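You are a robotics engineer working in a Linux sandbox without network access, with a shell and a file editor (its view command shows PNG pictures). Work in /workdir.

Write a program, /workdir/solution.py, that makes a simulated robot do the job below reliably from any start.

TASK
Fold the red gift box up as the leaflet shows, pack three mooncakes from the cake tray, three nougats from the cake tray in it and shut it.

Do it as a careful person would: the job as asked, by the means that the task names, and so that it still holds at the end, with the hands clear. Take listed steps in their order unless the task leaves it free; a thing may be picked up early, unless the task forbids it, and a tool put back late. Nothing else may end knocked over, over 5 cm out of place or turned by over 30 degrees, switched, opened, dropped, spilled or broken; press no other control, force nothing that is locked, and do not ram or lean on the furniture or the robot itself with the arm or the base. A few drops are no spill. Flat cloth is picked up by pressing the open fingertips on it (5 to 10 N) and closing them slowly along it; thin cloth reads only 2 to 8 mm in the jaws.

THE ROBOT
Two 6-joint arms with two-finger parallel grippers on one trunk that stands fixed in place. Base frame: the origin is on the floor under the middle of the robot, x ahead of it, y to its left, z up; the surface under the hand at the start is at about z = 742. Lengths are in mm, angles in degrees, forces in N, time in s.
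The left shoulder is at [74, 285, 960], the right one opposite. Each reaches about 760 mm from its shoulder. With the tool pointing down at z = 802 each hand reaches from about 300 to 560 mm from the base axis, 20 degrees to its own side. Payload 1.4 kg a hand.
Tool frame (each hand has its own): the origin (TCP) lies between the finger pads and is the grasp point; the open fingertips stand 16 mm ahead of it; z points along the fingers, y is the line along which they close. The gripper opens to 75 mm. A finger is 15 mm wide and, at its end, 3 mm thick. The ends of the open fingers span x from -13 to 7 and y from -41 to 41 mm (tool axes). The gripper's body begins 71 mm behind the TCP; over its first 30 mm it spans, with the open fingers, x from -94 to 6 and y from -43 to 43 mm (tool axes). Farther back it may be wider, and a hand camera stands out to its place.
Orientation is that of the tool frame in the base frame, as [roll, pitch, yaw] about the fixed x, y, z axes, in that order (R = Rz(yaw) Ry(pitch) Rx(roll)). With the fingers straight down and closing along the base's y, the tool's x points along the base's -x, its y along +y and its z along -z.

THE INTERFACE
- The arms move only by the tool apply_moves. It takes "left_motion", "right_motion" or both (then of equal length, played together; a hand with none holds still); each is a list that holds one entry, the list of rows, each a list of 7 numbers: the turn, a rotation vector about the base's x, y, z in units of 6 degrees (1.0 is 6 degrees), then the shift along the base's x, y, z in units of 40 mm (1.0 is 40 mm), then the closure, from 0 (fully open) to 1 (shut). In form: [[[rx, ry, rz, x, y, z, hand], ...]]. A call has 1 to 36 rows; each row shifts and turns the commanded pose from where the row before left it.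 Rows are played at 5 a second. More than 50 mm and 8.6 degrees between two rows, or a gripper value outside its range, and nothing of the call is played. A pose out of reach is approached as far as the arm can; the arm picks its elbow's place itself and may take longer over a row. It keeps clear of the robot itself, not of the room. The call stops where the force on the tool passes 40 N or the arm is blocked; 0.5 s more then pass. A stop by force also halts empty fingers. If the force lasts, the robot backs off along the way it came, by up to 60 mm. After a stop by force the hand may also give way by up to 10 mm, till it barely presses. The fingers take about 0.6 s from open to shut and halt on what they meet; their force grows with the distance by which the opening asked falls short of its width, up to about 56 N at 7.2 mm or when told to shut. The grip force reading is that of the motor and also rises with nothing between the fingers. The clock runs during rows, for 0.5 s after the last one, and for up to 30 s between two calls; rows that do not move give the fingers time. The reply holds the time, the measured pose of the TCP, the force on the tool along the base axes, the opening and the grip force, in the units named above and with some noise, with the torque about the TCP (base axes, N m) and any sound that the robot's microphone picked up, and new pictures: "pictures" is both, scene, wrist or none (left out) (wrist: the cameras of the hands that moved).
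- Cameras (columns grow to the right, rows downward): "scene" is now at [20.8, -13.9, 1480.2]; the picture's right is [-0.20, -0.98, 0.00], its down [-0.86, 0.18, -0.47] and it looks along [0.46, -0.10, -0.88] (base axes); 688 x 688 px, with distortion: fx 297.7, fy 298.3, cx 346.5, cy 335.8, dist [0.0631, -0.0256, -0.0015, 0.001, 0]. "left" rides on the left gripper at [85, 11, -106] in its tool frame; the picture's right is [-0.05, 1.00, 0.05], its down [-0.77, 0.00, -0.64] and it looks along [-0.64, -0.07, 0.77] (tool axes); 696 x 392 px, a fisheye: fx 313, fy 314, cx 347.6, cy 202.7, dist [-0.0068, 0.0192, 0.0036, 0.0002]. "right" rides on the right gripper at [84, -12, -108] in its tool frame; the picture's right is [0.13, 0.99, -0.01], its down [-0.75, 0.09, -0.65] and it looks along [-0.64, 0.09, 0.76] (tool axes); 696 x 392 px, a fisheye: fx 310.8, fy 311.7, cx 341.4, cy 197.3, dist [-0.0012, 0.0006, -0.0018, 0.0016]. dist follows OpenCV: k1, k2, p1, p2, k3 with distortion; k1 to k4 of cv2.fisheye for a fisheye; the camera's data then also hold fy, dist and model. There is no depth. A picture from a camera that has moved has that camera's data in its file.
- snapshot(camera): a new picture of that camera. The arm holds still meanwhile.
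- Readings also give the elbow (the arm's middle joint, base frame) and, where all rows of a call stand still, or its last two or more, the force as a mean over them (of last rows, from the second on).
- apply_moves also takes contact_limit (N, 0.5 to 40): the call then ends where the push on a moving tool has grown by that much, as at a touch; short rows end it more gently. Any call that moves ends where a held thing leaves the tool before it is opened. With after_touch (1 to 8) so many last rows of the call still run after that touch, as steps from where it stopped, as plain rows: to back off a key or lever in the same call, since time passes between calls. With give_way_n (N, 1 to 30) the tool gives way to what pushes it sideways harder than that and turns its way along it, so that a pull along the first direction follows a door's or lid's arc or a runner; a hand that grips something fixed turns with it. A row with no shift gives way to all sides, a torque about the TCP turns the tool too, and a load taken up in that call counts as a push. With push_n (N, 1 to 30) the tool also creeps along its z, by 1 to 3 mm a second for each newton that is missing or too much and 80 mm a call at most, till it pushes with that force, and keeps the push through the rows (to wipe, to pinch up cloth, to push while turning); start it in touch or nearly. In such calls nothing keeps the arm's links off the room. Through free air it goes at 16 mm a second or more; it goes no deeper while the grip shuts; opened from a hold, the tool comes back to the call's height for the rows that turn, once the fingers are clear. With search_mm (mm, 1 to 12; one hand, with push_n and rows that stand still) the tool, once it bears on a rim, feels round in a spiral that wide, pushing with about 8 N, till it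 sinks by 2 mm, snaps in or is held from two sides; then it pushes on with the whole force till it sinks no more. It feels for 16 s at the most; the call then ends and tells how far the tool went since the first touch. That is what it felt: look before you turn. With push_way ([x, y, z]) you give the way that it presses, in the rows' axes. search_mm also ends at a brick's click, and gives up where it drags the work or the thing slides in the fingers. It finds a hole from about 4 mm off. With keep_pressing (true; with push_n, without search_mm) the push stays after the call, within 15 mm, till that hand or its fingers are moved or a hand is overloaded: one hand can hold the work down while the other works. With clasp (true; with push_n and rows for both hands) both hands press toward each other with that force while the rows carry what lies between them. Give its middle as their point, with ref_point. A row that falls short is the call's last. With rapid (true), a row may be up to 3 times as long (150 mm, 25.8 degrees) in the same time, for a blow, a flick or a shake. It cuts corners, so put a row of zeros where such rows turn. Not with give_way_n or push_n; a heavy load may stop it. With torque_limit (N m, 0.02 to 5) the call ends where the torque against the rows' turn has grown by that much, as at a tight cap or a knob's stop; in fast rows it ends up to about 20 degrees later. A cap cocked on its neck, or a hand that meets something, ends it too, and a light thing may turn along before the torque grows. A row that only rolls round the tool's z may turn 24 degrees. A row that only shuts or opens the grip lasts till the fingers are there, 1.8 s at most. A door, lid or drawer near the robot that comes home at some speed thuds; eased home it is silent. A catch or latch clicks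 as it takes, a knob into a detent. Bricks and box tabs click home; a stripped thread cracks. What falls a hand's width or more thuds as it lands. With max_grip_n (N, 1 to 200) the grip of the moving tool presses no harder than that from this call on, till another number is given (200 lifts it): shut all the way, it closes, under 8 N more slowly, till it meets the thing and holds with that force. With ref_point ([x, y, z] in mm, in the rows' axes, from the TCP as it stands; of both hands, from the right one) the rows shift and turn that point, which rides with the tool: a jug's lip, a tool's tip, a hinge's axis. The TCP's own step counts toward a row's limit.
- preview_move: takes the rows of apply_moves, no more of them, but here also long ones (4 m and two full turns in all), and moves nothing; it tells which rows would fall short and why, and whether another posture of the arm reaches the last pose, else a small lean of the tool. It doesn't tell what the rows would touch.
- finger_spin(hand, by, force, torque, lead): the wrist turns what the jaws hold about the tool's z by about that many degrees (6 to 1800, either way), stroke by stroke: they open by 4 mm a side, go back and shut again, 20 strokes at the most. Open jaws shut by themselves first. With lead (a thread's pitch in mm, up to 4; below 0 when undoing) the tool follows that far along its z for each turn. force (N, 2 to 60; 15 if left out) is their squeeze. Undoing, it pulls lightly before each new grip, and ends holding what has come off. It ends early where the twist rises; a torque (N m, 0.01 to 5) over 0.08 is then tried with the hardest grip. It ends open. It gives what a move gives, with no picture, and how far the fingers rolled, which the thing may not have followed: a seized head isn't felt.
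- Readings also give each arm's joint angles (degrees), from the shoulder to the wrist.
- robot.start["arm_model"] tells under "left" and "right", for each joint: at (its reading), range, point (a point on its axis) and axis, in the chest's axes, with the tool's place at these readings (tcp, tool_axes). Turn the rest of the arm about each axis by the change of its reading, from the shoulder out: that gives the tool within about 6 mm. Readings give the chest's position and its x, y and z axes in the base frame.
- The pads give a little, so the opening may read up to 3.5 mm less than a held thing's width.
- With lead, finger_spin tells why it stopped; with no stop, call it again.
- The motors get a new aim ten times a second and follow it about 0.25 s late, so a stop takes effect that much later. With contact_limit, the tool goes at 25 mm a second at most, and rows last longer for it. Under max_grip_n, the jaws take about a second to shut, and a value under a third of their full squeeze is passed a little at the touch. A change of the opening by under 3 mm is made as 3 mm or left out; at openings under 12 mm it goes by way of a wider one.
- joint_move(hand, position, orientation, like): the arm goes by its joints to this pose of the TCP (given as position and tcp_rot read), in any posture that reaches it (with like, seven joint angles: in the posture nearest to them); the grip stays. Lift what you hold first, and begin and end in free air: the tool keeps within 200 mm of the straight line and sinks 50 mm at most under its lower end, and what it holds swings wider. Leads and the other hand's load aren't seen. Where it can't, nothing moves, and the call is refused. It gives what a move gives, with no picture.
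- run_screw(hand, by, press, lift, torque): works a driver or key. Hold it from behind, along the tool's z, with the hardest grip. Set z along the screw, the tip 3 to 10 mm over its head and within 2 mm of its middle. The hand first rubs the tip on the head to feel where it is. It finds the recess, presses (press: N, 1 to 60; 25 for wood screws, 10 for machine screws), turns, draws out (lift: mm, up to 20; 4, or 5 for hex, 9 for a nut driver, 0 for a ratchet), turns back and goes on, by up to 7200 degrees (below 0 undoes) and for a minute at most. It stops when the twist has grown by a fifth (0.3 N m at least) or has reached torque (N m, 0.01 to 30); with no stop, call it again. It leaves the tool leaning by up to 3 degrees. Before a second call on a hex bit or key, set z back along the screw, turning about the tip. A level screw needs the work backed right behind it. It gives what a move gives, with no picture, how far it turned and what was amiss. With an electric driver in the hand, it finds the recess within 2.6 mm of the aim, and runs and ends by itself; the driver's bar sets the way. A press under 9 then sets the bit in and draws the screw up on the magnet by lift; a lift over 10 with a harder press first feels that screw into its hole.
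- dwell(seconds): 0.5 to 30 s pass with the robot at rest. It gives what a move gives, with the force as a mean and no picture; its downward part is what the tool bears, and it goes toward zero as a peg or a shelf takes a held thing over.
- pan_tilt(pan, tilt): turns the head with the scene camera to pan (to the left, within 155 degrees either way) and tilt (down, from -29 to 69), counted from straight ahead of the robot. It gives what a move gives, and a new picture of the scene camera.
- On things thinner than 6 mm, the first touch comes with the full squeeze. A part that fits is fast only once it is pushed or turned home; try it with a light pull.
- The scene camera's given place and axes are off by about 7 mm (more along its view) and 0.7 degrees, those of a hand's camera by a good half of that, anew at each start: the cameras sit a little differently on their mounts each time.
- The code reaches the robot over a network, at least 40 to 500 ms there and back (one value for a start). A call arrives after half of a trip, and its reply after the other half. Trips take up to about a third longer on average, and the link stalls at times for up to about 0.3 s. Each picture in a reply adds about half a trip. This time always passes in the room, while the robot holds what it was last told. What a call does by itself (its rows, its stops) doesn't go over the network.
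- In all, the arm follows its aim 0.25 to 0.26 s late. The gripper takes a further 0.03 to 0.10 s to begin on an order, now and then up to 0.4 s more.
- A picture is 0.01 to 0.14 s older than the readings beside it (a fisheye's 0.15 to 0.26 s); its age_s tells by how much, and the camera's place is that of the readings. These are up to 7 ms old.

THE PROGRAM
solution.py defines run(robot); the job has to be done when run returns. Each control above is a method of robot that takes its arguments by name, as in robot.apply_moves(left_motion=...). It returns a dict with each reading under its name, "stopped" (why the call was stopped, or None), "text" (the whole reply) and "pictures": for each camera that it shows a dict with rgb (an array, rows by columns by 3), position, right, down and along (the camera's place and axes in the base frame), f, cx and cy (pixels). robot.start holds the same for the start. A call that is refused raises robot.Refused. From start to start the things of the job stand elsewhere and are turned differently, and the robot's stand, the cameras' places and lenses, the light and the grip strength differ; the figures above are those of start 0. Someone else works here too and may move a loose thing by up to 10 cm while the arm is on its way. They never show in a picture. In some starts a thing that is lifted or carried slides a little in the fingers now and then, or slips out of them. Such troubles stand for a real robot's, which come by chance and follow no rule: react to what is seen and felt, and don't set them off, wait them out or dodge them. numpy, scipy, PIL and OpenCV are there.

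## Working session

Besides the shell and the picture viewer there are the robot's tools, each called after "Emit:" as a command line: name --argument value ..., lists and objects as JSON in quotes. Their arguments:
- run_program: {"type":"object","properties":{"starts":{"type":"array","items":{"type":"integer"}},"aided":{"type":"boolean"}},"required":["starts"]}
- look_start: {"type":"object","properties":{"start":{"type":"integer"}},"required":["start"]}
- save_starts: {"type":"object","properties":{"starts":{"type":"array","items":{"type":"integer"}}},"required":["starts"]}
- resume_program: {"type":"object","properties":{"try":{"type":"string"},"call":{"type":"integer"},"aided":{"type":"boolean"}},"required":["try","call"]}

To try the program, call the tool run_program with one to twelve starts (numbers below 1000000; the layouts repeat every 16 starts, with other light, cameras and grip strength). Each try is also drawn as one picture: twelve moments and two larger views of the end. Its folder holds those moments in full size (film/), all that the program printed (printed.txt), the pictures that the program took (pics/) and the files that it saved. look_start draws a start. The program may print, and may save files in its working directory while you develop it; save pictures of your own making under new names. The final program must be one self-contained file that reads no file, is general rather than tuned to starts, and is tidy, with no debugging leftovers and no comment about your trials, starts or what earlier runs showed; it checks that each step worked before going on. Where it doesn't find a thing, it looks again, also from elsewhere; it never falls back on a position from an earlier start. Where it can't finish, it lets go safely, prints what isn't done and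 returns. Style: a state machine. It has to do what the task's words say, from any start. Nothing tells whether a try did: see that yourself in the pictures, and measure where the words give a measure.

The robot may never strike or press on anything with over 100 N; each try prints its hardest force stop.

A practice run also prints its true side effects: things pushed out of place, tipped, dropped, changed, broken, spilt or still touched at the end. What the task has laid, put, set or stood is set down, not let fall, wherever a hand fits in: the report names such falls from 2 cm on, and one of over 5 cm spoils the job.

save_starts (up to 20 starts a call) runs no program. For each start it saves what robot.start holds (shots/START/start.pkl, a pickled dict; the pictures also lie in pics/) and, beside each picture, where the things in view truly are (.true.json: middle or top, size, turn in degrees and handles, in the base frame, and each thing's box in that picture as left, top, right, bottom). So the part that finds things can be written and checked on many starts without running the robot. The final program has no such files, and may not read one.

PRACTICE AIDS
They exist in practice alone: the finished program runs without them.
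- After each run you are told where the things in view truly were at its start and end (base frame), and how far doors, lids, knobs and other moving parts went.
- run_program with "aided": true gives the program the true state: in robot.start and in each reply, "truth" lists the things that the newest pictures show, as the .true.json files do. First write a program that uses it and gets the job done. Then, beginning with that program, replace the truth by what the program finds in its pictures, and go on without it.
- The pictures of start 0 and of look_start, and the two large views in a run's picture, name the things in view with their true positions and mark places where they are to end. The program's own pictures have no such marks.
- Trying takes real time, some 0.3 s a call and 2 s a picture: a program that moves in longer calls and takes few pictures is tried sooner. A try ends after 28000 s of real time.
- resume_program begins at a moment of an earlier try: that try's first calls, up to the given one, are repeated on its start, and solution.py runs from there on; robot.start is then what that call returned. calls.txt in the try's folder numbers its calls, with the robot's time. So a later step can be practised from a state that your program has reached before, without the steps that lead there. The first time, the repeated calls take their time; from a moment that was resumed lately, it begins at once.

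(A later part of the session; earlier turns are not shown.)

```bash
cd /workdir; cat src/f_worker.py
```

```text
# ---------------------------------------------------------------- working at the table

AWAY = {hand: frame(attitude(75 * side, 15), (130, 620 * side, 1000)) for hand, side in HANDS.items()}
WORKPLACE = np.array([405, 0])  # where both hands reach best
PLACES = list(product(range(320, 500, 20), range(-150, 271, 30), (-15, 0, 15)))  # x, y and turn


class Worker:
    """Keeps track of what is on the table, moves it about, and teams the hands up on the box."""

    def __init__(self, robot):
        self.robot, self.belief, self.random = robot, Belief(), np.random.default_rng(0)
        self.arms = Arms(robot, self.belief)
        self.table = self.tray = self.actor = self.holder = self.hold = None
        self.clutter, self.cakes, self.packed = NOTHING, [], []
        self.home = None  # where the tray stood before it was moved
        self.tried = []  # the poses at which work began; what has to be done again is done another way

    @property
    def level(self):
        return self.belief.box[2, 3] - CARD / 2

    @property
    def headroom(self):
        return self.level + standing(self.belief.angles)[:, 2].max(initial=40) + 25

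    @property
    def room(self):
        return Room(self.table, np.r_[self.clutter, rim_balls(self.tray, 18), cake_balls(self.cakes)], self.tried)

    @property
    def room_for_tray(self):
        return Room(self.table, np.r_[self.clutter, card_balls(self.belief.poses())], self.tried)

    @property
    def room_for_hand(self):
        card = card_balls(self.belief.poses())
        return Room(self.table, np.r_[self.clutter, card[card[:, 2] > self.level + 10]], self.tried)

    @property
    def supply(self):
        """Where the tray is expected."""
        return self.tray.pose[:3, 3] if self.tray else np.median([cake.foot for cake in self.cakes], 0)

    @property
    def server(self):
        """The hand on the tray's side of the box."""
        return "left" if self.tray.pose[1, 3] > self.belief.box[1, 3] else "right"

    def go(self, height, **poses):
        """Take hands over a height to these poses; they open unless they carry a cake."""
        self.arms.travel(height, **{hand: Goal(within_reach(hand, pose), 0 if self.arms.carries(hand) else OPEN)
                                    for hand, pose in poses.items()})

    def serve(self, pose):
        """Take the serving hand to a pose, as low as the card beneath its way allows; the other hand keeps away."""
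        hand, card = self.server, card_balls(self.belief.poses())
        if length(self.arms.tip(other(hand)) - AWAY[other(hand)][:3, 3]) > 50:
            self.go(self.headroom, **{other(hand): AWAY[other(hand)]})
        track = balls_at(np.linspace(self.arms.tip(hand), pose[:3, 3], 12), 75)
        beneath = gap((card * (1, 1, 0, 1))[:, None], track * (1, 1, 0, 1)) < 0
        clearance = 38 if self.arms.carries(hand) else 20  # a cake may swing down between the fingers
        self.go(card[beneath, 2].max(initial=self.level + 30) + clearance, **{hand: pose})

    def look(self, camera):
        return self.belief.place(self.arms.view(camera))

    def overview(self, attempt, turns=(0,)):
        """A picture of the whole table; each attempt turns the head another way."""
        self.go(max(self.headroom, 900), **AWAY)
        self.robot.pan_tilt(pan=(20, 0, -20)[attempt % 3], tilt=62)
        view = self.look("scene")
        self.belief.locate(view, turns)
        return view

    def calibrate(self):
        """Learn the errors of the arms from looks at the flat box in different postures."""
        for hand in HANDS:
            foot = np.r_[FOOT[hand][:2], self.level]
            for reach, spin, height in ((380, 0, 190), (480, -70, 110), (480, 70, 110), (500, 0, 70)):
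                line = np.maximum(self.belief.box[:3, 3] - foot, (380, -999, 0))
                place = foot + min(length(line), reach) * unit(line) - 60 * heading(bearing(line) + spin) + height * Z
                self.go(0, **{**AWAY, hand: frame(attitude(bearing(line) + spin), place)})
                view, scene = self.arms.view(hand), self.look("scene")
                if hand in self.belief.mount or self.belief.find_mount(view):
                    self.belief.locate(scene)
                    self.belief.update([view, scene])
            if hand not in self.belief.mount:
                raise Trouble("a hand's camera does not show its fingertips")

    def survey(self, name="floor", *choices):
        """Look where the box is, from beside one of its panels, and which of each choice of states it is in."""
        belief = self.belief
        x, y, _ = apply(belief.poses()[name], PANELS[name].corners.mean(0))
        x, z = max(x - 90, 290), max(self.level + 160, self.headroom)
        self.go(self.headroom, **{hand: frame(attitude(-25 * side, 10), (x, side * np.clip(side * y + 160, -60, 520), z))
                                  for hand, side in HANDS.items()})
        if not belief.explain([self.look("scene"), *map(self.look, HANDS)], 5, choices):
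            belief.loosen(20)
            raise Trouble("the box does not look as expected")

    def glance(self, *hands):
        """Check with the hands' cameras that the box is where it was, and learn how the hands stand to it."""
        views, belief = list(map(self.look, hands)), self.belief
        before = belief.mean.copy(), belief.covariance.copy()
        belief.loosen(2)
        if belief.update(views) < 0.5:
            belief.mean, belief.covariance = before
            raise Trouble("the box is not where it was")
        return views

    def hide_packed(self, view):
        """Disregard the packed cakes in a picture, and expect no cake to show through a wall."""
        poses = self.belief.poses()
        outside = [name for name, pose in poses.items() if (view.pose - pose)[:3, 3] @ pose[:3, 2] < 0]
        view.clear *= 1 - view.cover(poses, outside)
        for cake in self.packed:
            view.hide(apply(self.belief.box, cake.foot + 1.04 * cake.size * CAKE_SHAPE * WRAPPER_PLACE))
        return view

    def see_cakes(self, view):
        """Note and tell the loose cakes that a picture shows; those that it cannot show are taken to be where they were."""
        packed = [apply(self.belief.box, cake.foot) for cake in self.packed]
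        hidden = [cake for cake in self.cakes if sample(view.clear, view.project(cake_balls([cake])[:, :3])).mean() < 0.8]
        shown, self.cakes = find_cakes(self.hide_packed(view), self.level + TRAY_FLOOR), []
        for cake in shown + hidden:
            if all(length(cake.foot - foot) > 36 for foot in packed + [known.foot for known in self.cakes]):
                self.cakes.append(cake)
        self.cakes = [cake for cake in self.cakes if length(cake.foot - [self.supply, self.belief.box[:3, 3]]).min() < 240
                      and (not self.table or inset(self.table, cake.foot) > -60)]
        return shown

    def see_tray(self, view):
        """Find the tray and its cakes in a picture, where it is expected or else farther off."""
        shown = self.see_cakes(view)
        if not self.tray and not self.cakes:
            raise Trouble("no cakes are in sight")
        known, distant = self.tray or Tray(np.eye(4), TRAY_SIZE, 0), view.camera == "scene"

        def search(spread, turns, offset=0):
            middle = np.r_[self.supply[:2], self.level] + offset
            tray, merit = fit_tray(view, known._replace(pose=frame(known.pose[:3, :3], middle)),
                                   [cake for cake in shown if length(cake.foot - middle) < 130], spread, turns)
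            return {merit - 0.001 * spread: tray}

        fits = {**search(40, [0]), **search(110 if self.tray else 50, (-8, 8, *range(-80, 90, 20)))}
        if distant and max(fits) < 0.28:
            for offset in 220 * heading(np.arange(0, 360, 45)):
                fits.update(search(110, (-8, 8), offset))
        tray = fits[max(fits)]
        if tray.match < (0.28 if distant else 0.42):
            raise Trouble("the tray is not in sight")
        self.tray = tray._replace(size=known.size) if distant and self.tray else tray

    def view_from_above(self, point):
        aim = azimuth(self.server, point)
        self.serve(frame(attitude(aim), np.r_[point[:2], self.level + 150] - 100 * heading(aim)))
        return self.look(self.server)

    def move(self, step, settle=0, options=(), **paths):
        """Move hands through goals of the box frame."""
        self.arms.move(step, settle, options, **{hand: [placed(self.belief.box, goal) for goal in goals]
                                                 for hand, goals in paths.items()})

    def touch(self, **goals):
        return self.arms.touch(**{hand: placed(self.belief.box, goal) for hand, goal in goals.items()})

    def at_rest(self, hand):
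        """The goal, in the box frame, at which a hand stays where it is without pushing."""
        return Goal(np.linalg.inv(self.belief.box) @ self.arms.pose(hand))

    def lift(self, *hands):
        self.move(10, **{hand: [raised(self.at_rest(hand), height) for height in (0, 20)] for hand in hands})

    def choose(self, work, origin, room):
        ways = plan(work, origin, room).ways
        if not ways:
            raise Trouble("the hands have no room for this")
        self.tried += [origin @ way.goals[0].pose for way in ways.values()][:1]
        return ways

    def hover(self, ways):
        """Bring the hands over their first goals for a last look; a hand that has none goes out of the way."""
        goals = {hand: Goal(pose, OPEN) for hand, pose in AWAY.items()}
        for hand, (_, _, (goal, *_)) in ways.items():
            goals[hand] = placed(self.belief.box, raised(Goal(goal.pose, goal.opening), max(70 - goal.pose[2, 3], 15)))
        self.arms.travel(self.headroom, **goals)
        self.glance(*ways)

    def fits(self, start, end):
        """Whether the box has room to slide straight from one pose to another, and stands safely there."""
        card = apply(blend(start, end, np.linspace(0, 1, 6)), card_balls(panel_poses(np.eye(4), self.belief.angles))[:, :3])
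        shadow = balls_at(card * (1, 1, 0) + self.level * Z, np.maximum(card[..., 2] - self.level - 45, 16))  # wider if tall
        gaps = np.array([gap(balls_at(card, CARD), self.clutter), gap(shadow, rim_balls(self.tray))])
        footing = inset(self.table, apply(end, [(0, 0, 0), (0, 150, 0)])).min()
        return all(gaps.min(1) > np.minimum(gaps[:, 0] - 2, 8)) and footing > 70

    def sliding(self, start, end):
        return sliding(self.belief.angles, np.linalg.inv(start) @ end, cake_balls(self.packed))

    def can_slide(self, start, end, bound=999):
        return np.allclose(start, end) or self.fits(start, end) and plan(self.sliding(start, end), start, self.room, bound).ways

    def best_place(self, works, places):
        """The pose that best suits these pieces of work, counting the effort of sliding the box to it; None if none does."""
        box, room = self.belief.box, self.room
        targets, askew = [(0, box)], wrapped(bearing(box[:, 0]), 180)
        for x, y, spin in {(x, y, spin * (abs(spin) > 6)) for x, y, yaw in places for spin in (0, yaw - askew)}:
            target = frame(turn(Z, spin) @ box[:3, :3], (x, y, box[2, 3]))
            effort = 20 + 0.08 * length(apply(target, (0, 30, 0))[:2] - WORKPLACE) + 15 * bool(spin) + 0.2 * abs(spin)
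            targets.append((effort, target))
        best, choice = 330, None
        for cost, target in sorted(targets, key=lambda option: option[0]):
            if cost > best - 3:
                break
            halt = frame(box[:3, :3], target[:3, 3])  # it may only be possible to turn it once it is there
            detour = length((halt - box)[:3, 3]) > 25 and self.fits(halt, target)
            if not (detour or target is box or self.fits(box, target)):
                continue
            for work, most in zip(works, (999, 80, 80)):  # what comes later can be done elsewhere
                cost += plan(work, target, room, min(best - cost, most)).cost if cost < best - 1 else 0
            if cost < best - 3 and self.can_slide(box, target):
                best, choice = cost, target
            elif cost < best - 18 and detour and self.can_slide(box, halt) and self.can_slide(halt, target, 45):
                best, choice = cost + 15, halt
        return choice

    def slide(self, target, *choices):
        ways = self.choose(self.sliding(self.belief.box, target), self.belief.box, self.room)
        self.hover(ways)
        self.move(20, **{hand: [raised(way.goals[0], 18)._replace(force=0 * Z)] for hand, way in ways.items()})
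        paths, heights = {}, self.touch(**{hand: way.goals[1] for hand, way in ways.items()})
        for hand, way in ways.items():
            pull = 3 * unit(way.goals[-1].pose[:3, 3] - way.goals[0].pose[:3, 3])
            paths[hand] = [raised(goal, heights[hand])._replace(force=goal.force + pull * (number > 0))
                           for number, goal in enumerate(way.goals[1:])]
        self.move(12, **paths)
        lags = {hand: (path[-1].pose - self.at_rest(hand).pose)[:3, 3] * (1, 1, 0) for hand, path in paths.items()}
        self.move(12, **{hand: [path[-1]._replace(pose=shifted(path[-1].pose, lags[hand]))] for hand, path in paths.items()})
        self.lift(*ways)
        self.belief.expect_box(target, 10)
        self.survey("floor", *choices)

    def make_room(self, *works):
        """Slide the box until it stands well for these pieces of work."""
        for _ in range(3):
            target = self.best_place(works, PLACES)
            if target is None:
                target = self.best_place(works, self.random.uniform((300, -150, -25), (490, 180, 30), (2000, 3)))
            if target is None or np.allclose(target, self.belief.box):
                break
            self.slide(target)

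    def team_up(self, work, *later):
        """Hold the box down with one hand and bring the other over the start of its stroke; tell what they chose."""
        self.make_room(work, *later)
        ways = self.choose(work, self.belief.box, self.room)
        self.hover(ways)
        self.actor, self.holder = ways
        press = ways[self.holder].goals[0]
        self.hold = raised(press, self.touch(**{self.holder: press})[self.holder])
        self.move(5, **{self.holder: [self.hold]})
        return [way.choice for way in ways.values()]

    def stroke(self, goals, step=8, **options):
        """Move the working hand while the holding hand takes up its push."""
        braces = [self.hold._replace(force=self.hold.force - goal.force * (0.55, 0.55, 0)) for goal in goals]
        try:
            self.move(step, 0, options, **{self.actor: goals, self.holder: braces})
        except Trouble as trouble:
            if "held thing" not in str(trouble):  # card that gives way between the fingers is reported so
                raise

    def prise(self, crease, hook):
        """Lift a flat panel by friction on its cut edge until it stays ajar; a light first bite bares more of the edge."""
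        for effort in (0.68, 1):
            height = self.touch(**{self.actor: beside_panel(crease, hook)})[self.actor]
            self.stroke([raised(prising(crease, hook, angle, effort), height)
                         for angle in np.r_[0, 0, 0, 0:6:1.5, 7:22:3.5, np.linspace(25, crease.AJAR, 6)]], 45)
            self.arms.wait(4)
            self.stroke([on_panel(crease, hook, crease.AJAR - 6, 0, 0), beside_panel(crease, hook, 14, 25)], 20)

    def bend(self, crease, target, *later):
        """Bend a panel up from the table to an angle, and keep it there for its crease to set."""
        hook, _ = self.team_up(creasing(self.belief.angles, crease, target), *later)
        start = sum(self.belief.angles[name] for name in crease.state(0))
        if start < 16:
            self.prise(crease, hook)
            start = 10
        self.stroke([beside_panel(crease, hook, 10, start, 8)], 10)
        goals = [on_panel(crease, hook, angle, 9) for angle in np.linspace(start + 2, target, 13)]
        self.stroke(goals, 12)
        for name, angle in crease.state(target).items():
            self.belief.expect_fold(name, SET * angle)
        self.arms.wait(8)
        back = [on_panel(crease, hook, angle, 9, 0) for angle in np.linspace(target - 10, SET * target - 10, 6)]
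        self.stroke(back + [raised(back[-1], 25)], 12)
        self.lift(self.holder)

    def right_side(self, ear, rotation):
        """Push the side with this ear upright, and take both hands off the card."""
        self.stroke([raised(on_side(ear, rotation, 28), height) for height in (35, 0)], 15)
        self.stroke([on_side(ear, rotation, 0)])
        self.stroke([raised(on_side(ear, rotation, 16), height) for height in (0, 35)], 15)
        self.lift(self.holder)

    def drag_tray(self, place, spin=0):
        """Pinch the tray's rim and draw it over the table to a place, turning it by an angle."""
        arms, hand, tray = self.arms, self.server, self.tray
        shift = (place - tray.pose[:3, 3]) * (1, 1, 0)
        grips = Ways(rim_grips(tray, shift, spin), cake_balls(self.cakes), [hand])
        way = self.choose(Work(grips), np.eye(4), self.room_for_hand)[hand]
        self.go(self.headroom, **{hand: raised(way.goals[0], 90).pose})
        view = self.look(hand)
        self.see_tray(view)
        if length(self.tray.pose[:3, 3] - tray.pose[:3, 3]) > 35:
            self.tray = tray
            raise Trouble("the tray is not where it was")
        self.tray = fit_side(view, self.tray, way.choice[0])
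        grip = on_rim(self.tray, *way.choice)
        if gap(hand_balls(grip.pose, grip.opening), cake_balls(self.cakes)) < -5:
            raise Trouble("a cake lies where the fingers would take the rim")
        self.home = tray.pose if self.home is None else self.home
        arms.move(25, 1, **{hand: [raised(grip, 30)]})
        pose = raised(grip, arms.touch(**{hand: grip})[hand] + 1.5).pose
        arms.move(10, 5, dict(max_grip_n=25), **{hand: [Goal(pose), Goal(pose, 0)]})
        steps = tray_motion(tray, shift, spin)
        for last, step in zip(steps, steps[1:]):
            if not 1.5 < arms.width(hand) < 9:
                raise Trouble("the fingers do not hold the tray's rim")
            arms.move(12, **{hand: [Goal(shifted(step @ pose, 2 * Z), 0, 1.5 * unit(shift))]})
            moved = step @ np.linalg.inv(last)
            self.tray = self.tray._replace(pose=moved @ self.tray.pose)
            self.cakes = [cake._replace(foot=apply(moved, cake.foot)) for cake in self.cakes]
        end = arms.pose(hand)
        arms.move(10, 3, dict(max_grip_n=200), **{hand: [Goal(end), Goal(end, 22)]})
        self.lift(hand)
        self.see_tray(self.view_from_above(self.supply))

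    def let_go(self):
        """Ease off, open the fingers a little unless they carry a cake, and lift them away from the robot."""
        arms = self.arms
        for shift in ((0, 0, 0), (0, 0, 15), (12, 0, 15)):
            goals = {hand: [Goal(shifted(arms.pose(hand), shift), max(arms.opening[hand], 22))]
                     for hand in HANDS if not arms.carries(hand)}
            try:
                arms.move(12, 1, dict(max_grip_n=200), **goals)
            except Trouble:
                arms.command = arms.read_both()
                arms.part()
```

```bash
cd /workdir; cat src/e_ways.py; cat dev/b.py; cat dev/e11.py; cat dev/harness.py; cat dev/shut2.py
```

```text
# ---------------------------------------------------------------- what the hands do, in the box frame

HOLD, DRAG = 16, 12
SLIP = 1.15  # fingertips that drag the card go this much farther than it does
SET = 0.595  # the share of a bend that a crease keeps
FLOOR_SPOTS = list(product(range(-76, 77, 38), range(-62, 63, 31)))
LID_SPOTS = list(product(range(-76, 77, 38), range(152, 250, 24)))
LEANS = [(0, np.eye(3))] + [(lean, turn(heading(toward), lean)) for lean in (14, 26) for toward in range(0, 360, 45)]
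ROWS = {"mooncake": 38, "nougat": -27}
FRONT_ROOM, LID_ROOM = 225, 340  # what the work needs beside the robot's middle, at each end of the box
Hook = namedtuple("Hook", "along side pitch lean opening")

# Stages of rolling the front: the angles of the front wall and of the knee above it, the opening, the push inward and down.
ROLL = ((54, 32, 62), (72, 45, 62, 3, 1), (82, 56, 62, 3, 2), (90, 66, 62, 2.5, 3), (91, 80, 62, 1, 4), (90, 90, 62, 0, 5),
        (90, 104, 60, 0, 5), (90, 112, 56, 0, 5), (90, 120, 48, 0, 5), (90, 128, 40, 0, 5), (90, 136, 35, 0, 5),
        (90, 146, 30, 0, 4), (90, 158, 23, 0, 2), (90, 170, 16, 0, 1))
# A front that springs open again keeps its knee bent; the fingers then lean, so that the outer one reaches down to the wall.
BENT_KNEE = 70
REROLL = ((55, 104, 52, 3, 0, 28), (72, 104, 48, 3, 0, 28), (90, 104, 45, 3, 1, 28), (90, 118, 41, 2, 4, 14))
# Stages of shutting: the angles of the back wall and of the lid, and how far from its end the lid is pushed.
SWING = ((55, 8, 42), (72, 12, 42), (88, 14, 40), (90, 28, 36), (90, 42, 34), (90, 56, 33))
TUCK = ((90, 64, 32), (90, 70, 31), (90, 76, 30), (90, 81, 29))
SEAT = ((90, 86, 28), (90, 90, 27))
# The way (y, z, load) of the fingers that hold the front wall down and then guide the lid's flap in behind it.
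GUIDE = ((-81, 55.5, 12), (-81, 60), (-70, 58), (-72, 49), (-78, 60), (-100, 100))


def presses(spots, obstacles, load=HOLD, motions=(np.eye(4),), cost=lambda spot: 0):
    """The ways to press shut fingertips on one of these spots of the card, and to take it through motions."""
    stances = [(lean, frame(tilt @ attitude(yaw))) for lean, tilt in LEANS for yaw in range(0, 360, 45)]
    tracks = [(spot, motions @ frame(origin=(*spot, CARD / 2))) for spot in spots]
    return Ways((Way(0.3 * lean + cost(spot), spot, [Goal(pose, 0, -load * Z) for pose in track @ stance])
                 for spot, track in tracks for lean, stance in stances), obstacles)


def holds(spots, angles, *states, **costs):
    """The ways to hold the card down while its creases pass through these states."""
    return presses(spots, np.unique(np.concatenate([standing({**angles, **state}) for state in ({}, *states)]), axis=0), **costs)


def is_shut(angles):
    return angles["back wall"] > 77 and angles["back wall"] + angles["lid"] > 173


def shoving(shift):
    """Pushing the shut box along one of its axes with one fingertip, while the other one keeps the lid down."""
    ahead, ways = unit(shift), []
    for (lean, opening), yaw, pitch in product(((26, 60), (40, 46)), (90, -90), (-20, 0, 20)):
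        tilt = turn(np.cross(ahead, Z), lean)
        span = opening * tilt @ ahead
        point = span / 2 - (abs(ahead) @ (96, 81, 0)) * ahead + (53 - span[2]) * Z
        start = frame(tilt @ attitude(bearing(ahead) + yaw, pitch), point)
        goals = [Goal(shifted(start, step), opening, -5 * Z) for step in (-20 * ahead, 0 * shift, shift / 2, shift)]
        ways.append(Way(0.2 * lean + 0.3 * abs(pitch), (lean, yaw, pitch), goals))
    return Work(Ways(ways))


def sliding(angles, motion, contents):
    """Dragging the card over the table: with one fingertip, or with two far apart to turn it."""
    def cost(spot):  # a fingertip that creeps into a crease runs along it
        ends = spot[1] + np.add.outer((0, 0.2 * motion[1, 3]), (-12, 12))
        return 0.3 * abs(motion[0, 3]) * any(ends.min() < PANELS[name].hinge[1] < ends.max() for name in ("back wall", "lid"))

    if is_shut(angles):
        return shoving(motion[:3, 3])
    drags = partial(presses, obstacles=np.r_[standing(angles), contents], load=DRAG,
                    motions=blend(np.eye(4), motion, SLIP * np.array([0, 0, 0.33, 0.67, 1])))
    if abs(bearing(motion[:, 0])) < 1:
        return Work(drags([(0, 66), (0, 40)] + [(0, 113)] * int(angles["back wall"] < 10), cost=cost))
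    return Work(drags(list(product((-60, 0, 60), (190, 250)))), drags(list(product((-50, 0, 50), (-55, 0)))))


def on_panel(crease, hook, angle, overlap=0.0, effort=1.0):
    """The goal of open fingers whose outer pad raises a panel by its cut edge, and then pushes it over."""
    lean = np.interp(angle, (40, 70, 90, 135), (hook.lean, 0, 0, 18))
    opening = np.interp(angle, (45, 100), (hook.opening, 25))
    edge = crease.edge(angle) + hook.along * crease.axis - CARD / 2 * crease.onward(angle)
    point = edge - overlap * crease.radial(max(angle, 90 - lean)) + opening / 2 * crease.onward(90 - lean)
    force = crease.push(angle, crease.depth - 8) - np.interp(angle, (15, 35, 65), (6, 4, 0)) * crease.radial(angle)
    rotation = turn(crease.axis, -lean) @ attitude(bearing(crease.axis * hook.side), hook.pitch)
    return Goal(frame(rotation, point), opening, effort * force)


def prising(crease, hook, angle, effort=1.0):
    """The goal of a pad that presses on a cut edge hard enough to lift it by friction."""
    thrust, down = effort * crease.thrust * np.interp(angle, (2, 12, 40, 62), (0.6, 1, 1, 0.6)), np.interp(angle, (0, 2), (4, 0))
    force = crease.push(angle, crease.depth) - thrust * crease.radial(angle) - down * Z
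    return on_panel(crease, hook, angle)._replace(force=force)


def beside_panel(crease, hook, room=5.0, angle=0.0, overlap=0.0):
    goal = on_panel(crease, hook, angle, overlap, 0)
    return goal._replace(pose=shifted(goal.pose, room * crease.flat))


def creasing(angles, crease, target):
    """Bending a panel whose crease lies on the table."""
    ways = []
    for along, side, pitch, jaws in product(crease.places, (1, -1), (-6, 2, 9), ((10, 40), (6, 72))):
        hook = Hook(along, side, pitch, *jaws)
        goals = [beside_panel(crease, hook), prising(crease, hook, 40), beside_panel(crease, hook, 14, 25)]
        goals += [on_panel(crease, hook, angle, 9) for angle in np.linspace(55, target, 3)]
        ways.append(Way(0.1 * abs(along) + hook.lean + 2 * abs(pitch - 2), hook, goals))
    spots = LID_SPOTS if carried_by("lid", crease.name) else FLOOR_SPOTS
    farthest = (spots @ crease.flat[:2]).min()

    def weakness(spot):
        return 1.5 * max(farthest + crease.LEVER - spot @ crease.flat[:2], 0)

    return Work(Ways(ways), holds(spots, angles, crease.state(90), crease.state(target), cost=weakness))


def peg(rotation, point, force):
    """The goal of shut fingers whose flanks push at a point."""
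    return Goal(frame(rotation, point) @ frame(origin=(5, 0, 16)), 0, force)


def on_ear(crease, rotation, angle, room=0):
    """The goal of shut fingers that turn an ear in; they first push on its end, which does not tip the side over."""
    radius, behind, thrust = (np.interp(angle, (0, 20, 45, 90, 135), table)
                              for table in ((65, 64, 60, 42, 42), (0, 2, 6, 7, 11), (2, 4, 2.5, 0, 0)))
    point = (crease.middle + 14 * crease.axis * np.sign(crease.axis[2]) + radius * crease.radial(angle)
             - behind * crease.onward(angle) + room * crease.flat)
    return peg(rotation, point, (crease.push(angle, radius) - thrust * crease.radial(angle)) * (room == 0))


def on_side(ear, rotation, room):
    """The goal of shut fingers that push the side with this ear upright."""
    signs = np.sign(ear.middle)
    return peg(rotation, signs * (113 + room, 62, 50), -2 * signs * X * (room == 0))


def pegging(ear, goals, obstacles=NOTHING):
    """The ways to hold shut fingers by an ear; `goals` tells where they go with each rotation."""
    stances = [(lean, tilt @ attitude(bearing(ear.radial(slant)))) for lean, tilt in LEANS for slant in (60, 85, 240, 265)]
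    ways = (Way(0.5 * lean + 40 * max(rotation[2, 0], 0), rotation, goals(rotation)) for lean, rotation in stances)
    return Ways(ways, obstacles)


def tucking(angles, name, target):
    """Turning an ear in and righting its side."""
    def goals(rotation):
        return [on_ear(ear, rotation, angles[name], 9), *(on_ear(ear, rotation, angle) for angle in (20, 70, target)),
                on_side(ear, rotation, 28)]

    ear = Crease(angles, name)
    return Work(pegging(ear, goals), holds(FLOOR_SPOTS, angles, {name: 90}, {name: target}))


def righting(angles, name):
    """Pushing the side with this ear upright while the front stands beside it."""
    ear, card = Crease(angles, name), standing(angles)
    strokes = pegging(ear, lambda rotation: [on_side(ear, rotation, room) for room in (10, 28, 0)], card[card[:, 2] > 75])
    return Work(strokes, holds(FLOOR_SPOTS, angles))


def on_front(crease, along, side, wall, knee, opening, inward=0.0, down=0.0, lean=0, room=0):
    """The goal of fingers that roll the front up: the inner one pushes the inner wall over, the outer one backs the wall."""
    angle = wall + knee
    point = crease.edge(angle, wall) + along * crease.axis - 14 * crease.radial(max(angle, 90)) - CARD / 2 * crease.onward(angle)
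    point += (np.interp(angle, (90, 170, 200), (5, 3, 0)) + room) * crease.flat + opening / 2 * turn(X, lean) @ crease.flat
    return Goal(frame(turn(X, lean) @ attitude(bearing(side * crease.axis)), point), opening, -inward * crease.flat - down * Z)


def astride(crease, along, side, pitch):
    """The goal of fingers that pinch the rolled front; as they pitch back, the hand itself comes down on the ridge."""
    point = crease.middle + along * crease.axis + np.interp(pitch, (-40, -24), (-7, 25)) * Z - 3.4 * crease.flat
    return Goal(frame(attitude(bearing(side * crease.axis), pitch), point), 0)


def roll_stages(angles):
    """The stages that are left of rolling the front, from the one at which the fingers come down on it."""
    wall, knee = angles["front wall"], min(angles["wall top"] + angles["inner wall"], 190 - angles["front wall"])
    if wall < 80 and knee > BENT_KNEE:
        return [(wall, knee, 62, 0, 0, 28), *(stage for stage in REROLL if stage[0] > wall), *ROLL[-5:]]
    return [(wall, knee, 62), *(stage for stage in ROLL if sum(stage[:2]) >= wall + knee)]


def rolling(angles):
    """Rolling the inner wall over the ears and pressing its tabs home."""
    crease, ways = Front(angles), []
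    start, *stages = roll_stages(angles)
    for offset, side in product((55, 75), (1, -1)):
        place = crease, -offset * side, side
        goals = [on_front(*place, *stage) for stage in stages[::-4][::-1]]
        ways.append(Way(0.2 * offset, place, [on_front(*place, *start, room=20), *goals, astride(*place, -27)]))
    return Work(Ways(ways), holds(FLOOR_SPOTS, angles, {"front wall": 90, "wall top": 20, "inner wall": 70}))


def on_wing(sign, roll, angle, opening, effort=0):
    """The goal of fingers that pinch a wing of the lid to bend the back wall up; they lean it inward, which keeps its crease."""
    wall = about(PANELS["back wall"].hinge, X, angle)
    rotation = turn(X, angle / 6) @ attitude(-90, 0, sign * roll)
    return Goal(frame(rotation, apply(wall, (sign * (95 - 0.38 * roll), 200, 22))), opening, effort * wall[:3, :3] @ (0, 1, 2.5))


def hoisting(angles):
    """Raising the back wall with the lid on it."""
    stages = (angles["back wall"], 40), (40, 0, 1), (70, 0, 1)
    ways = (Way(abs(grip[1] - 14), grip, [on_wing(*grip, *stage) for stage in stages]) for grip in product((1, -1), (9, 14, 20)))
    return Work(Ways(ways), holds(FLOOR_SPOTS, angles, {"back wall": 70}))


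def on_lid(crease, along, spin, wall, lid, overlap, room=0, down=0):
    """The goal of shut fingers that push the lid over from behind."""
    angle = wall + lid
    end, slope = crease.middle + along * crease.axis + 53.3 * crease.radial(wall) + 163 * crease.radial(angle), max(angle, 64)
    lean, pitch = (np.interp(angle, (70, 180), ends) for ends in ((40, 28), (18, 0)))
    rotation = turn(crease.axis, -lean) @ attitude(bearing(crease.flat) + spin, pitch)
    push = 1.5 * crease.onward(angle) + np.interp(angle, (60, 70, 120, 140), (0, 0.4, 0.4, 0)) * crease.radial(angle)
    point = end - overlap * crease.radial(slope) - (4.5 + room) * crease.onward(slope)
    return Goal(frame(rotation, point), 0, push * (room == 0) - down * Z)


def on_ridge(along, yaw, pitch, y, z, load=0):
    return Goal(frame(turn(X, 26) @ attitude(yaw, pitch), (along, y, z)), 0, -load * Z)


def shutting(angles):
    """Swinging the lid over while the other hand holds the front wall and guides the flap."""
    crease, start = Crease(angles, "back wall"), (angles["back wall"], angles["lid"], 0, 12)
    strokes = (Way(0.1 * abs(place[1]), place, [on_lid(*place, *stage) for stage in (start, TUCK[-1], *SWING[::2])])
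               for place in product([crease], (-25, 0, 25), (-90, 90)))
    guides = (Way(0.1 * abs(place[0]) + 0.8 * abs(place[2]), place, [on_ridge(*place, *stage) for stage in GUIDE])
              for place in product((-40, 0, 40), (0, 180), (-12, 0, 12)))
    return Work(Ways(strokes), Ways(guides), spacing=2)


def at_cake(foot, yaw, height, opening):
    """Pitched like this, the slanted edges of the fingers stay clear of other cakes and of the walls."""
    return Goal(frame(attitude(yaw, 18), foot + height * Z), opening)


def cell(kind, x):
    return np.array([x, ROWS[kind], CARD / 2])


def packing(box, hand):
    """Reaching all the places of the cakes."""
    goals = [at_cake(cell(kind, x), 180 * (box[0, 0] < 0), 70, 0) for kind in KINDS for x in (-55, 55)]
    return Work(Ways([Way(0, None, goals + [raised(goal, -62) for goal in goals])], hands=[hand]))


# ---------------------------------------------------------------- what a hand does at the tray

def on_rim(tray, number, yaw, pitch):
    point = RIM_PLACE[number] * tray.size - 3 * RIM_NORMAL[number] + (TRAY_FLOOR + 1) * Z
    return Goal(tray.pose @ frame(attitude(bearing(RIM_NORMAL[number]) + yaw, pitch), point), 34)


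def tray_motion(tray, shift, spin):
    """The steps of a move of the tray, as transforms of the base frame."""
    return blend(tray.pose, shifted(tray.pose @ frame(turn(Z, spin)), shift), np.linspace(0, 1, 5)) @ np.linalg.inv(tray.pose)


def rim_grips(tray, shift, spin):
    """The ways to move the tray by its rim, away from the corners; it swings least when drawn in line with its middle."""
    steps = tray_motion(tray, shift, spin)[::2]
    for grip in product(np.flatnonzero(length(RIM_PLACE) < 0.6), (90, -90), (0, 15, 30)):
        start = on_rim(tray, *grip)
        lever = start.pose[:3, 3] - tray.pose[:3, 3]
        cost = 0.3 * abs(np.cross(lever, unit(shift))[2]) + 10 * (lever @ shift < 0) + 0.3 * grip[2]
        yield Way(cost, grip, [start._replace(pose=pose) for pose in steps @ start.pose])


def parking(tray, cakes, box, hand, room):
    """The nearest place for the tray that leaves room for folding and keeps its cakes within reach."""
    middle, rim = tray.pose[:3, 3], rim_balls(tray)[::2]
    shifts = np.array(list(product(range(-200, 161, 10), range(0, 361, 10), [0]))) * (1, HANDS[hand], 1)
    points, needed = rim[:, :3] + shifts[:, None], LID_ROOM if box[1, 1] * HANDS[hand] > 0 else FRONT_ROOM
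    costs = (0.3 * length(shifts) + np.maximum(needed - (HANDS[hand] * points[..., 1]).min(1), 0)
             + np.maximum(abs(length((middle + shifts - FOOT[hand])[:, :2]) - 380) - 50, 0))
    load = cake_balls(cakes)[:, :3] + shifts[:, None]
    footing = np.minimum(inset(room.table, points).min(1) + 50, inset(room.table, load).min(1, initial=99))
    for number in np.argsort(costs):
        gaps = gap(balls_at(rim[:, :3] + np.linspace(0, shifts[number], 8)[:, None], 5), room.obstacles)
        if gaps.min() > min(gaps[0] - 4, 10) and footing[number] > 0:
            return middle + shifts[number]
    return middle


def probes(foot):
    """The ways to come down on a cake with shut fingertips, however it lies."""
    return [Way(lean, None, [Goal(frame(tilt @ attitude(yaw), foot + height * Z), 0, -3 * Z) for height in (55, 25)])
            for (lean, tilt), yaw in product(LEANS, range(0, 360, 45))]


def cake_grips(cakes, kinds, tray, box, hand):
    """The ways to take a cake of these kinds, the cheaper the more room the fingers have; one astray in the box comes first."""
    for cake in (cake for cake in cakes if cake.kind in kinds):
        around = np.r_[rim_balls(tray), cake_balls([known for known in cakes if known is not cake])]
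        for yaw in cake.yaw + np.arange(0, 360, 90):
            goals = [at_cake(cake.foot, yaw, height, cake.size + 15) for height in (2, 50)]
            room = gap(hand_balls(*goals[0][:2])[:2], around)
            cost = 2 * max(15 - room, 0) + 0.05 * abs(wrapped(yaw - azimuth(hand, cake.foot)))
            yield Way(cost + 100 * (length(cake.foot - box[:3, 3]) > 110), (cake, yaw), goals)

# b.py exp [run call] : sources + harness + experiment -> solution.py ;  b.py final : sources only
import sys,glob,base64,zlib
s=''.join(open(f).read() for f in sorted(glob.glob('/workdir/src/*.py')))
if sys.argv[1]!='final':
    st=''
    if len(sys.argv)>2:
        r,_,k=sys.argv[2].partition('.'); d=sorted(glob.glob(f'/workdir/runs/{int(r):03d}_'+('start'+k if k else '*')))[0]; st=base64.b64encode(zlib.compress(open(f'{d}/cp{sys.argv[3]}.pkl','rb').read())).decode()
    s+=open('/workdir/dev/harness.py').read()+f'STATE={st!r}\n'+open(f'/workdir/dev/{sys.argv[1]}.py').read()
compile(s,'s','exec'); open('/workdir/solution.py','w').write(s)
def main(j): until(j,'crease lid'); say('END', j.state)

# ================= dev harness
import pickle, base64, traceback, zlib, time as _time, sys as _sys
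np.set_printoptions(precision=1, suppress=True, linewidth=170)
LOG = open('log.txt', 'w')
def say(*a): _print(*a, file=LOG, flush=True)
_print = print
def print(*a): say('  !!', *a)
def ab(n): return {'lid': 'lid'}.get(n, ''.join(w[0] for w in n.split()))
def I(v): return '(' + ','.join('%.0f' % x for x in np.ravel(v)) + ')'
def PB(b): return I([*b[:2, 3], bearing(b[:, 0])])
class Spy:
    def __init__(s, r, n): s.r = r; s.n = n; s.start = r.start; s.Refused = r.Refused; s.log = []; s.T = {}; s.said = {}; s.job = None; s.last = r.start; s.truth(r.start)
    def truth(s, r):
        o = ''
        for t in r.get('truth') or []:
            n = t['name'].replace('red gift box ', ''); s.T[n] = t
            v = round(t['now']) if 'now' in t else (*map(int, t['centre']), int(t['yaw']), t['tilt']) if n in ('red gift box', 'cake tray') else 0
            if v != s.said.get(n, 0): s.said[n] = v; o += ' %s=%s' % (ab(n), str(v).replace(' ', ''))
        return o
    def __getattr__(s, name):
        def call(**k):
            r = getattr(s.r, name)(**k); s.n += 1
            if name == 'preview_move': return r
            s.last = {**s.last, **r}
            o = ''
            f = lambda v: ' '.join('%.0f' % x for x in v)
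            for h in HANDS:
                if h + '_motion' in k and s.job:
                    A = s.job.arms; A.reading = r
                    o += ' %s[%s] F(%s) w%.0f' % (h[0], ' '.join('%.1f' % x for x in apply(np.linalg.inv(s.job.belief.box), A.tip(h))), f(r[h + '_contact_force']), r[h + '_gripper_width'])
            for l in r['text'].split('\n'):
                if l and not l.startswith(('time_s', 'left_', 'right_', 'chest', 'head pan', 'left joints allow', 'right joints allow', 'taken', 'stops so far')): o += ' !' + l[:260]
            o += s.truth(r)
            if o: say('#%d' % s.n + o)
            pics = {c: dict(p, rgb=cv2.imencode('.jpg', np.asarray(p['rgb']), [1, 96, cv2.IMWRITE_JPEG_SAMPLING_FACTOR, cv2.IMWRITE_JPEG_SAMPLING_FACTOR_444])[1]) for c, p in (r.get('pictures') or {}).items()}
            s.log.append(dict(n=s.n, name=name, args=k, r={**s.last, 'pictures': pics}, T=dict(s.T), B=pickle.dumps(s.job.belief.__dict__) if pics else None))
            return r
        return call
    def mark(s, tag):
        j = s.job
        say('== %s @%d t=%.0f cpu=%.0f' % (tag, s.n, s.last['time_s'], _time.process_time()))
        flat = lambda v: ('NT', type(v).__name__, tuple(v)) if hasattr(v, '_fields') else [flat(x) for x in v] if type(v) is list else v
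        open('cp%d.pkl' % s.n, 'wb').write(pickle.dumps((s.n, j.belief.__dict__, j.arms.command, j.arms.opening, {k: flat(v) for k, v in j.__dict__.items() if k not in ('arms', 'belief', 'robot')})))
def unflat(v): return globals()[v[1]](*v[2]) if type(v) is tuple and len(v) == 3 and type(v[0]) is str and v[0] == 'NT' else [unflat(x) for x in v] if type(v) is list else v
def wrap(owner, name, after):
    f = owner[name] if type(owner) is dict else getattr(owner, name)
    def g(*a, **k):
        r = None
        try:
            r = f(*a, **k); return r
        finally: after(r, *a, **k)
    owner.__setitem__(name, g) if type(owner) is dict else setattr(owner, name, g)
AG = [0]; SAID = {}
def _upd(r, B, views): AG[0] = r or 0; SPY.log[-1].setdefault('fits', []).append((None, pickle.dumps(B.__dict__), [v.camera for v in views]))
def _fit(tag):
    def f(r, j, *a, **k):
        A = j.belief.angles; T = SPY.T; b = T.get('red gift box')
        say('   %s %.2f' % (tag, AG[0]), *([PB(j.belief.box) + ('e' + I([*(j.belief.mean[:3] - b['centre']), wrapped(j.belief.mean[3] - b['yaw'])]) if b else '')] * (tag != 'gl')),
            *['%s=%.0f' % (ab(n), A[n]) + ('(%.0f)' % T[n]['now'] if n in T and abs(T[n]['now'] - A[n]) > 2 else '') for n in FOLDS
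              if tag != 'gl' and (abs(A[n] - SAID.get(n, 0)) > 4 or (n in T and abs(T[n]['now'] - A[n]) > 8))])
        if tag != 'gl': SAID.update(A)
    return f
def _ch(c): return I([x for x in c if np.ndim(x) == 0 and not isinstance(x, Crease)]) if np.ndim(c[0]) == 0 else ''
def _lean(w): return '%.0f' % np.degrees(np.arccos(-w.goals[0].pose[2, 2].clip(-1, 1)))
def _tray(r, j, *a):
    t = SPY.T.get('cake tray')
    if j.tray: say('   tray', PB(j.tray.pose) + I(j.tray.size[:2]), '%.2f' % j.tray.match, 'e' + I(j.tray.pose[:2, 3] - t['centre'][:2]) if t else '', ''.join(sorted(c.kind[0] for c in j.cakes)))
def _cake(r, view, guess, spread, *a, **k):
    if r and _sys._getframe(2).f_code.co_name != 'find_cakes':
        T = [t for t in SPY.last.get('truth') or [] if t['name'] == r.kind]; t = min(T, key=lambda t: length(r.foot - t['centre']), default=None)
        say('   cake', r.kind[0], I(r.foot - guess.foot), '%.0f %.2f' % (r.size, r.match), 'e' + I([*(r.foot - t['centre'])[:2], wrapped(r.yaw - t['yaw'], 90)]) if t else '')
def instrument():
    wrap(Belief, 'update', _upd); wrap(Worker, 'survey', _fit('sv')); wrap(Worker, 'glance', _fit('gl')); wrap(Worker, 'calibrate', _fit('cal'))
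    wrap(Worker, 'hover', lambda r, j, ways: say('   ways', *[h[0] + _ch(w.choice) + _lean(w) for h, w in ways.items()]))
    wrap(Worker, 'best_place', lambda r, j, *a: r is None or np.allclose(r, j.belief.box) or say('   slide', PB(r)))
    wrap(Worker, 'see_tray', _tray); wrap(globals(), 'fit_cake', _cake)
def until(j, *ends):
    while j.state in STATES and j.state not in ends:
        n = SPY.n; s = j.state; j.step()
        if SPY.n > n: SPY.mark(s)
def main(j): until(j); say('END', j.state); j.finish()
def run(robot):
    global SPY
    st = pickle.loads(zlib.decompress(base64.b64decode(STATE))) if STATE else None
    SPY = Spy(robot, st[0] if st else 0); j = SPY.job = Job(SPY); instrument()
    if st: j.belief.__dict__.update(st[1]); j.arms.command, j.arms.opening = st[2:4]; j.__dict__.update({k: unflat(v) for k, v in st[4].items()})
    try: main(j)
    except Exception: say("EXC " + "".join(traceback.format_exc().splitlines(1)[-1:])[:300] + " ".join(f"{f.name}:{f.lineno}" for f in traceback.extract_tb(_sys.exc_info()[2])))
    finally:
        SPY.mark('end'); pickle.dump(SPY.log, open('out2.pkl', 'wb'))
# replay every survey with LIDS of the aided runs
import sys; part=int(sys.argv[1]); sys.argv=['x']; exec(open('dev/p.py').read()); import re,os
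ds=[d for d in sorted(glob.glob('runs/10[34]_*')+glob.glob('runs/111_*')) if os.path.exists(d+'/out2.pkl')][part::2]
for d in ds:
    ns=[int(n) for n in re.findall(r'== (?:shut lid|check lid) @(\d+)',open(d+'/log.txt').read())]
    if not ns: continue
    L={e['n']:e for e in load2(d[5:8]+'.'+d.split('start')[1])}; out=[]
    for n in ns:
        es=[L[k] for k in (n-2,n-1,n)]
        if not all(e['r']['pictures'] for e in es): continue
        B=belief(es[-1]['B']); ok=B.explain([B.place(views_of(e['r'])[0]) for e in es],5,[LIDS]); A=B.angles
        out.append('%s(%.0f,%.0f)'%('S' if is_shut(A) and ok else 'OPEN',A['back wall'],A['lid']))
    print(d[5:].replace('_start','.'),*out,end='; ',flush=True)
```

```bash
cd /workdir; export OMP_NUM_THREADS=1; python dev/b.py full && (timeout 550 python dev/fake.py 17 | tail -1 & timeout 550 python dev/fake.py 24 | tail -1; wait); cp tmp/final_v2.py solution.py
```

```text
17 cpu 101 |fb|ft|ct|rs slide (360,30,19)|rs slide (420,0,19)|te|te|te|te|rf slide (380,-60,19)|rf slide (380,-60,-15)|cl slide (420,60,15)|cl|cl slide (400,30,-15)|rb|fc......|sl|cb|cb|rt|rt|cl END done|e
24 cpu 148 |fb|ft|ct slide (380,60,5)|rs|rs|te|te|te|te|rf|rf slide (440,-30,15)|cl|cl|cl slide (380,30,0)|rb|fc......|sl|cb|cb|rt|rt|cl END done|e
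```

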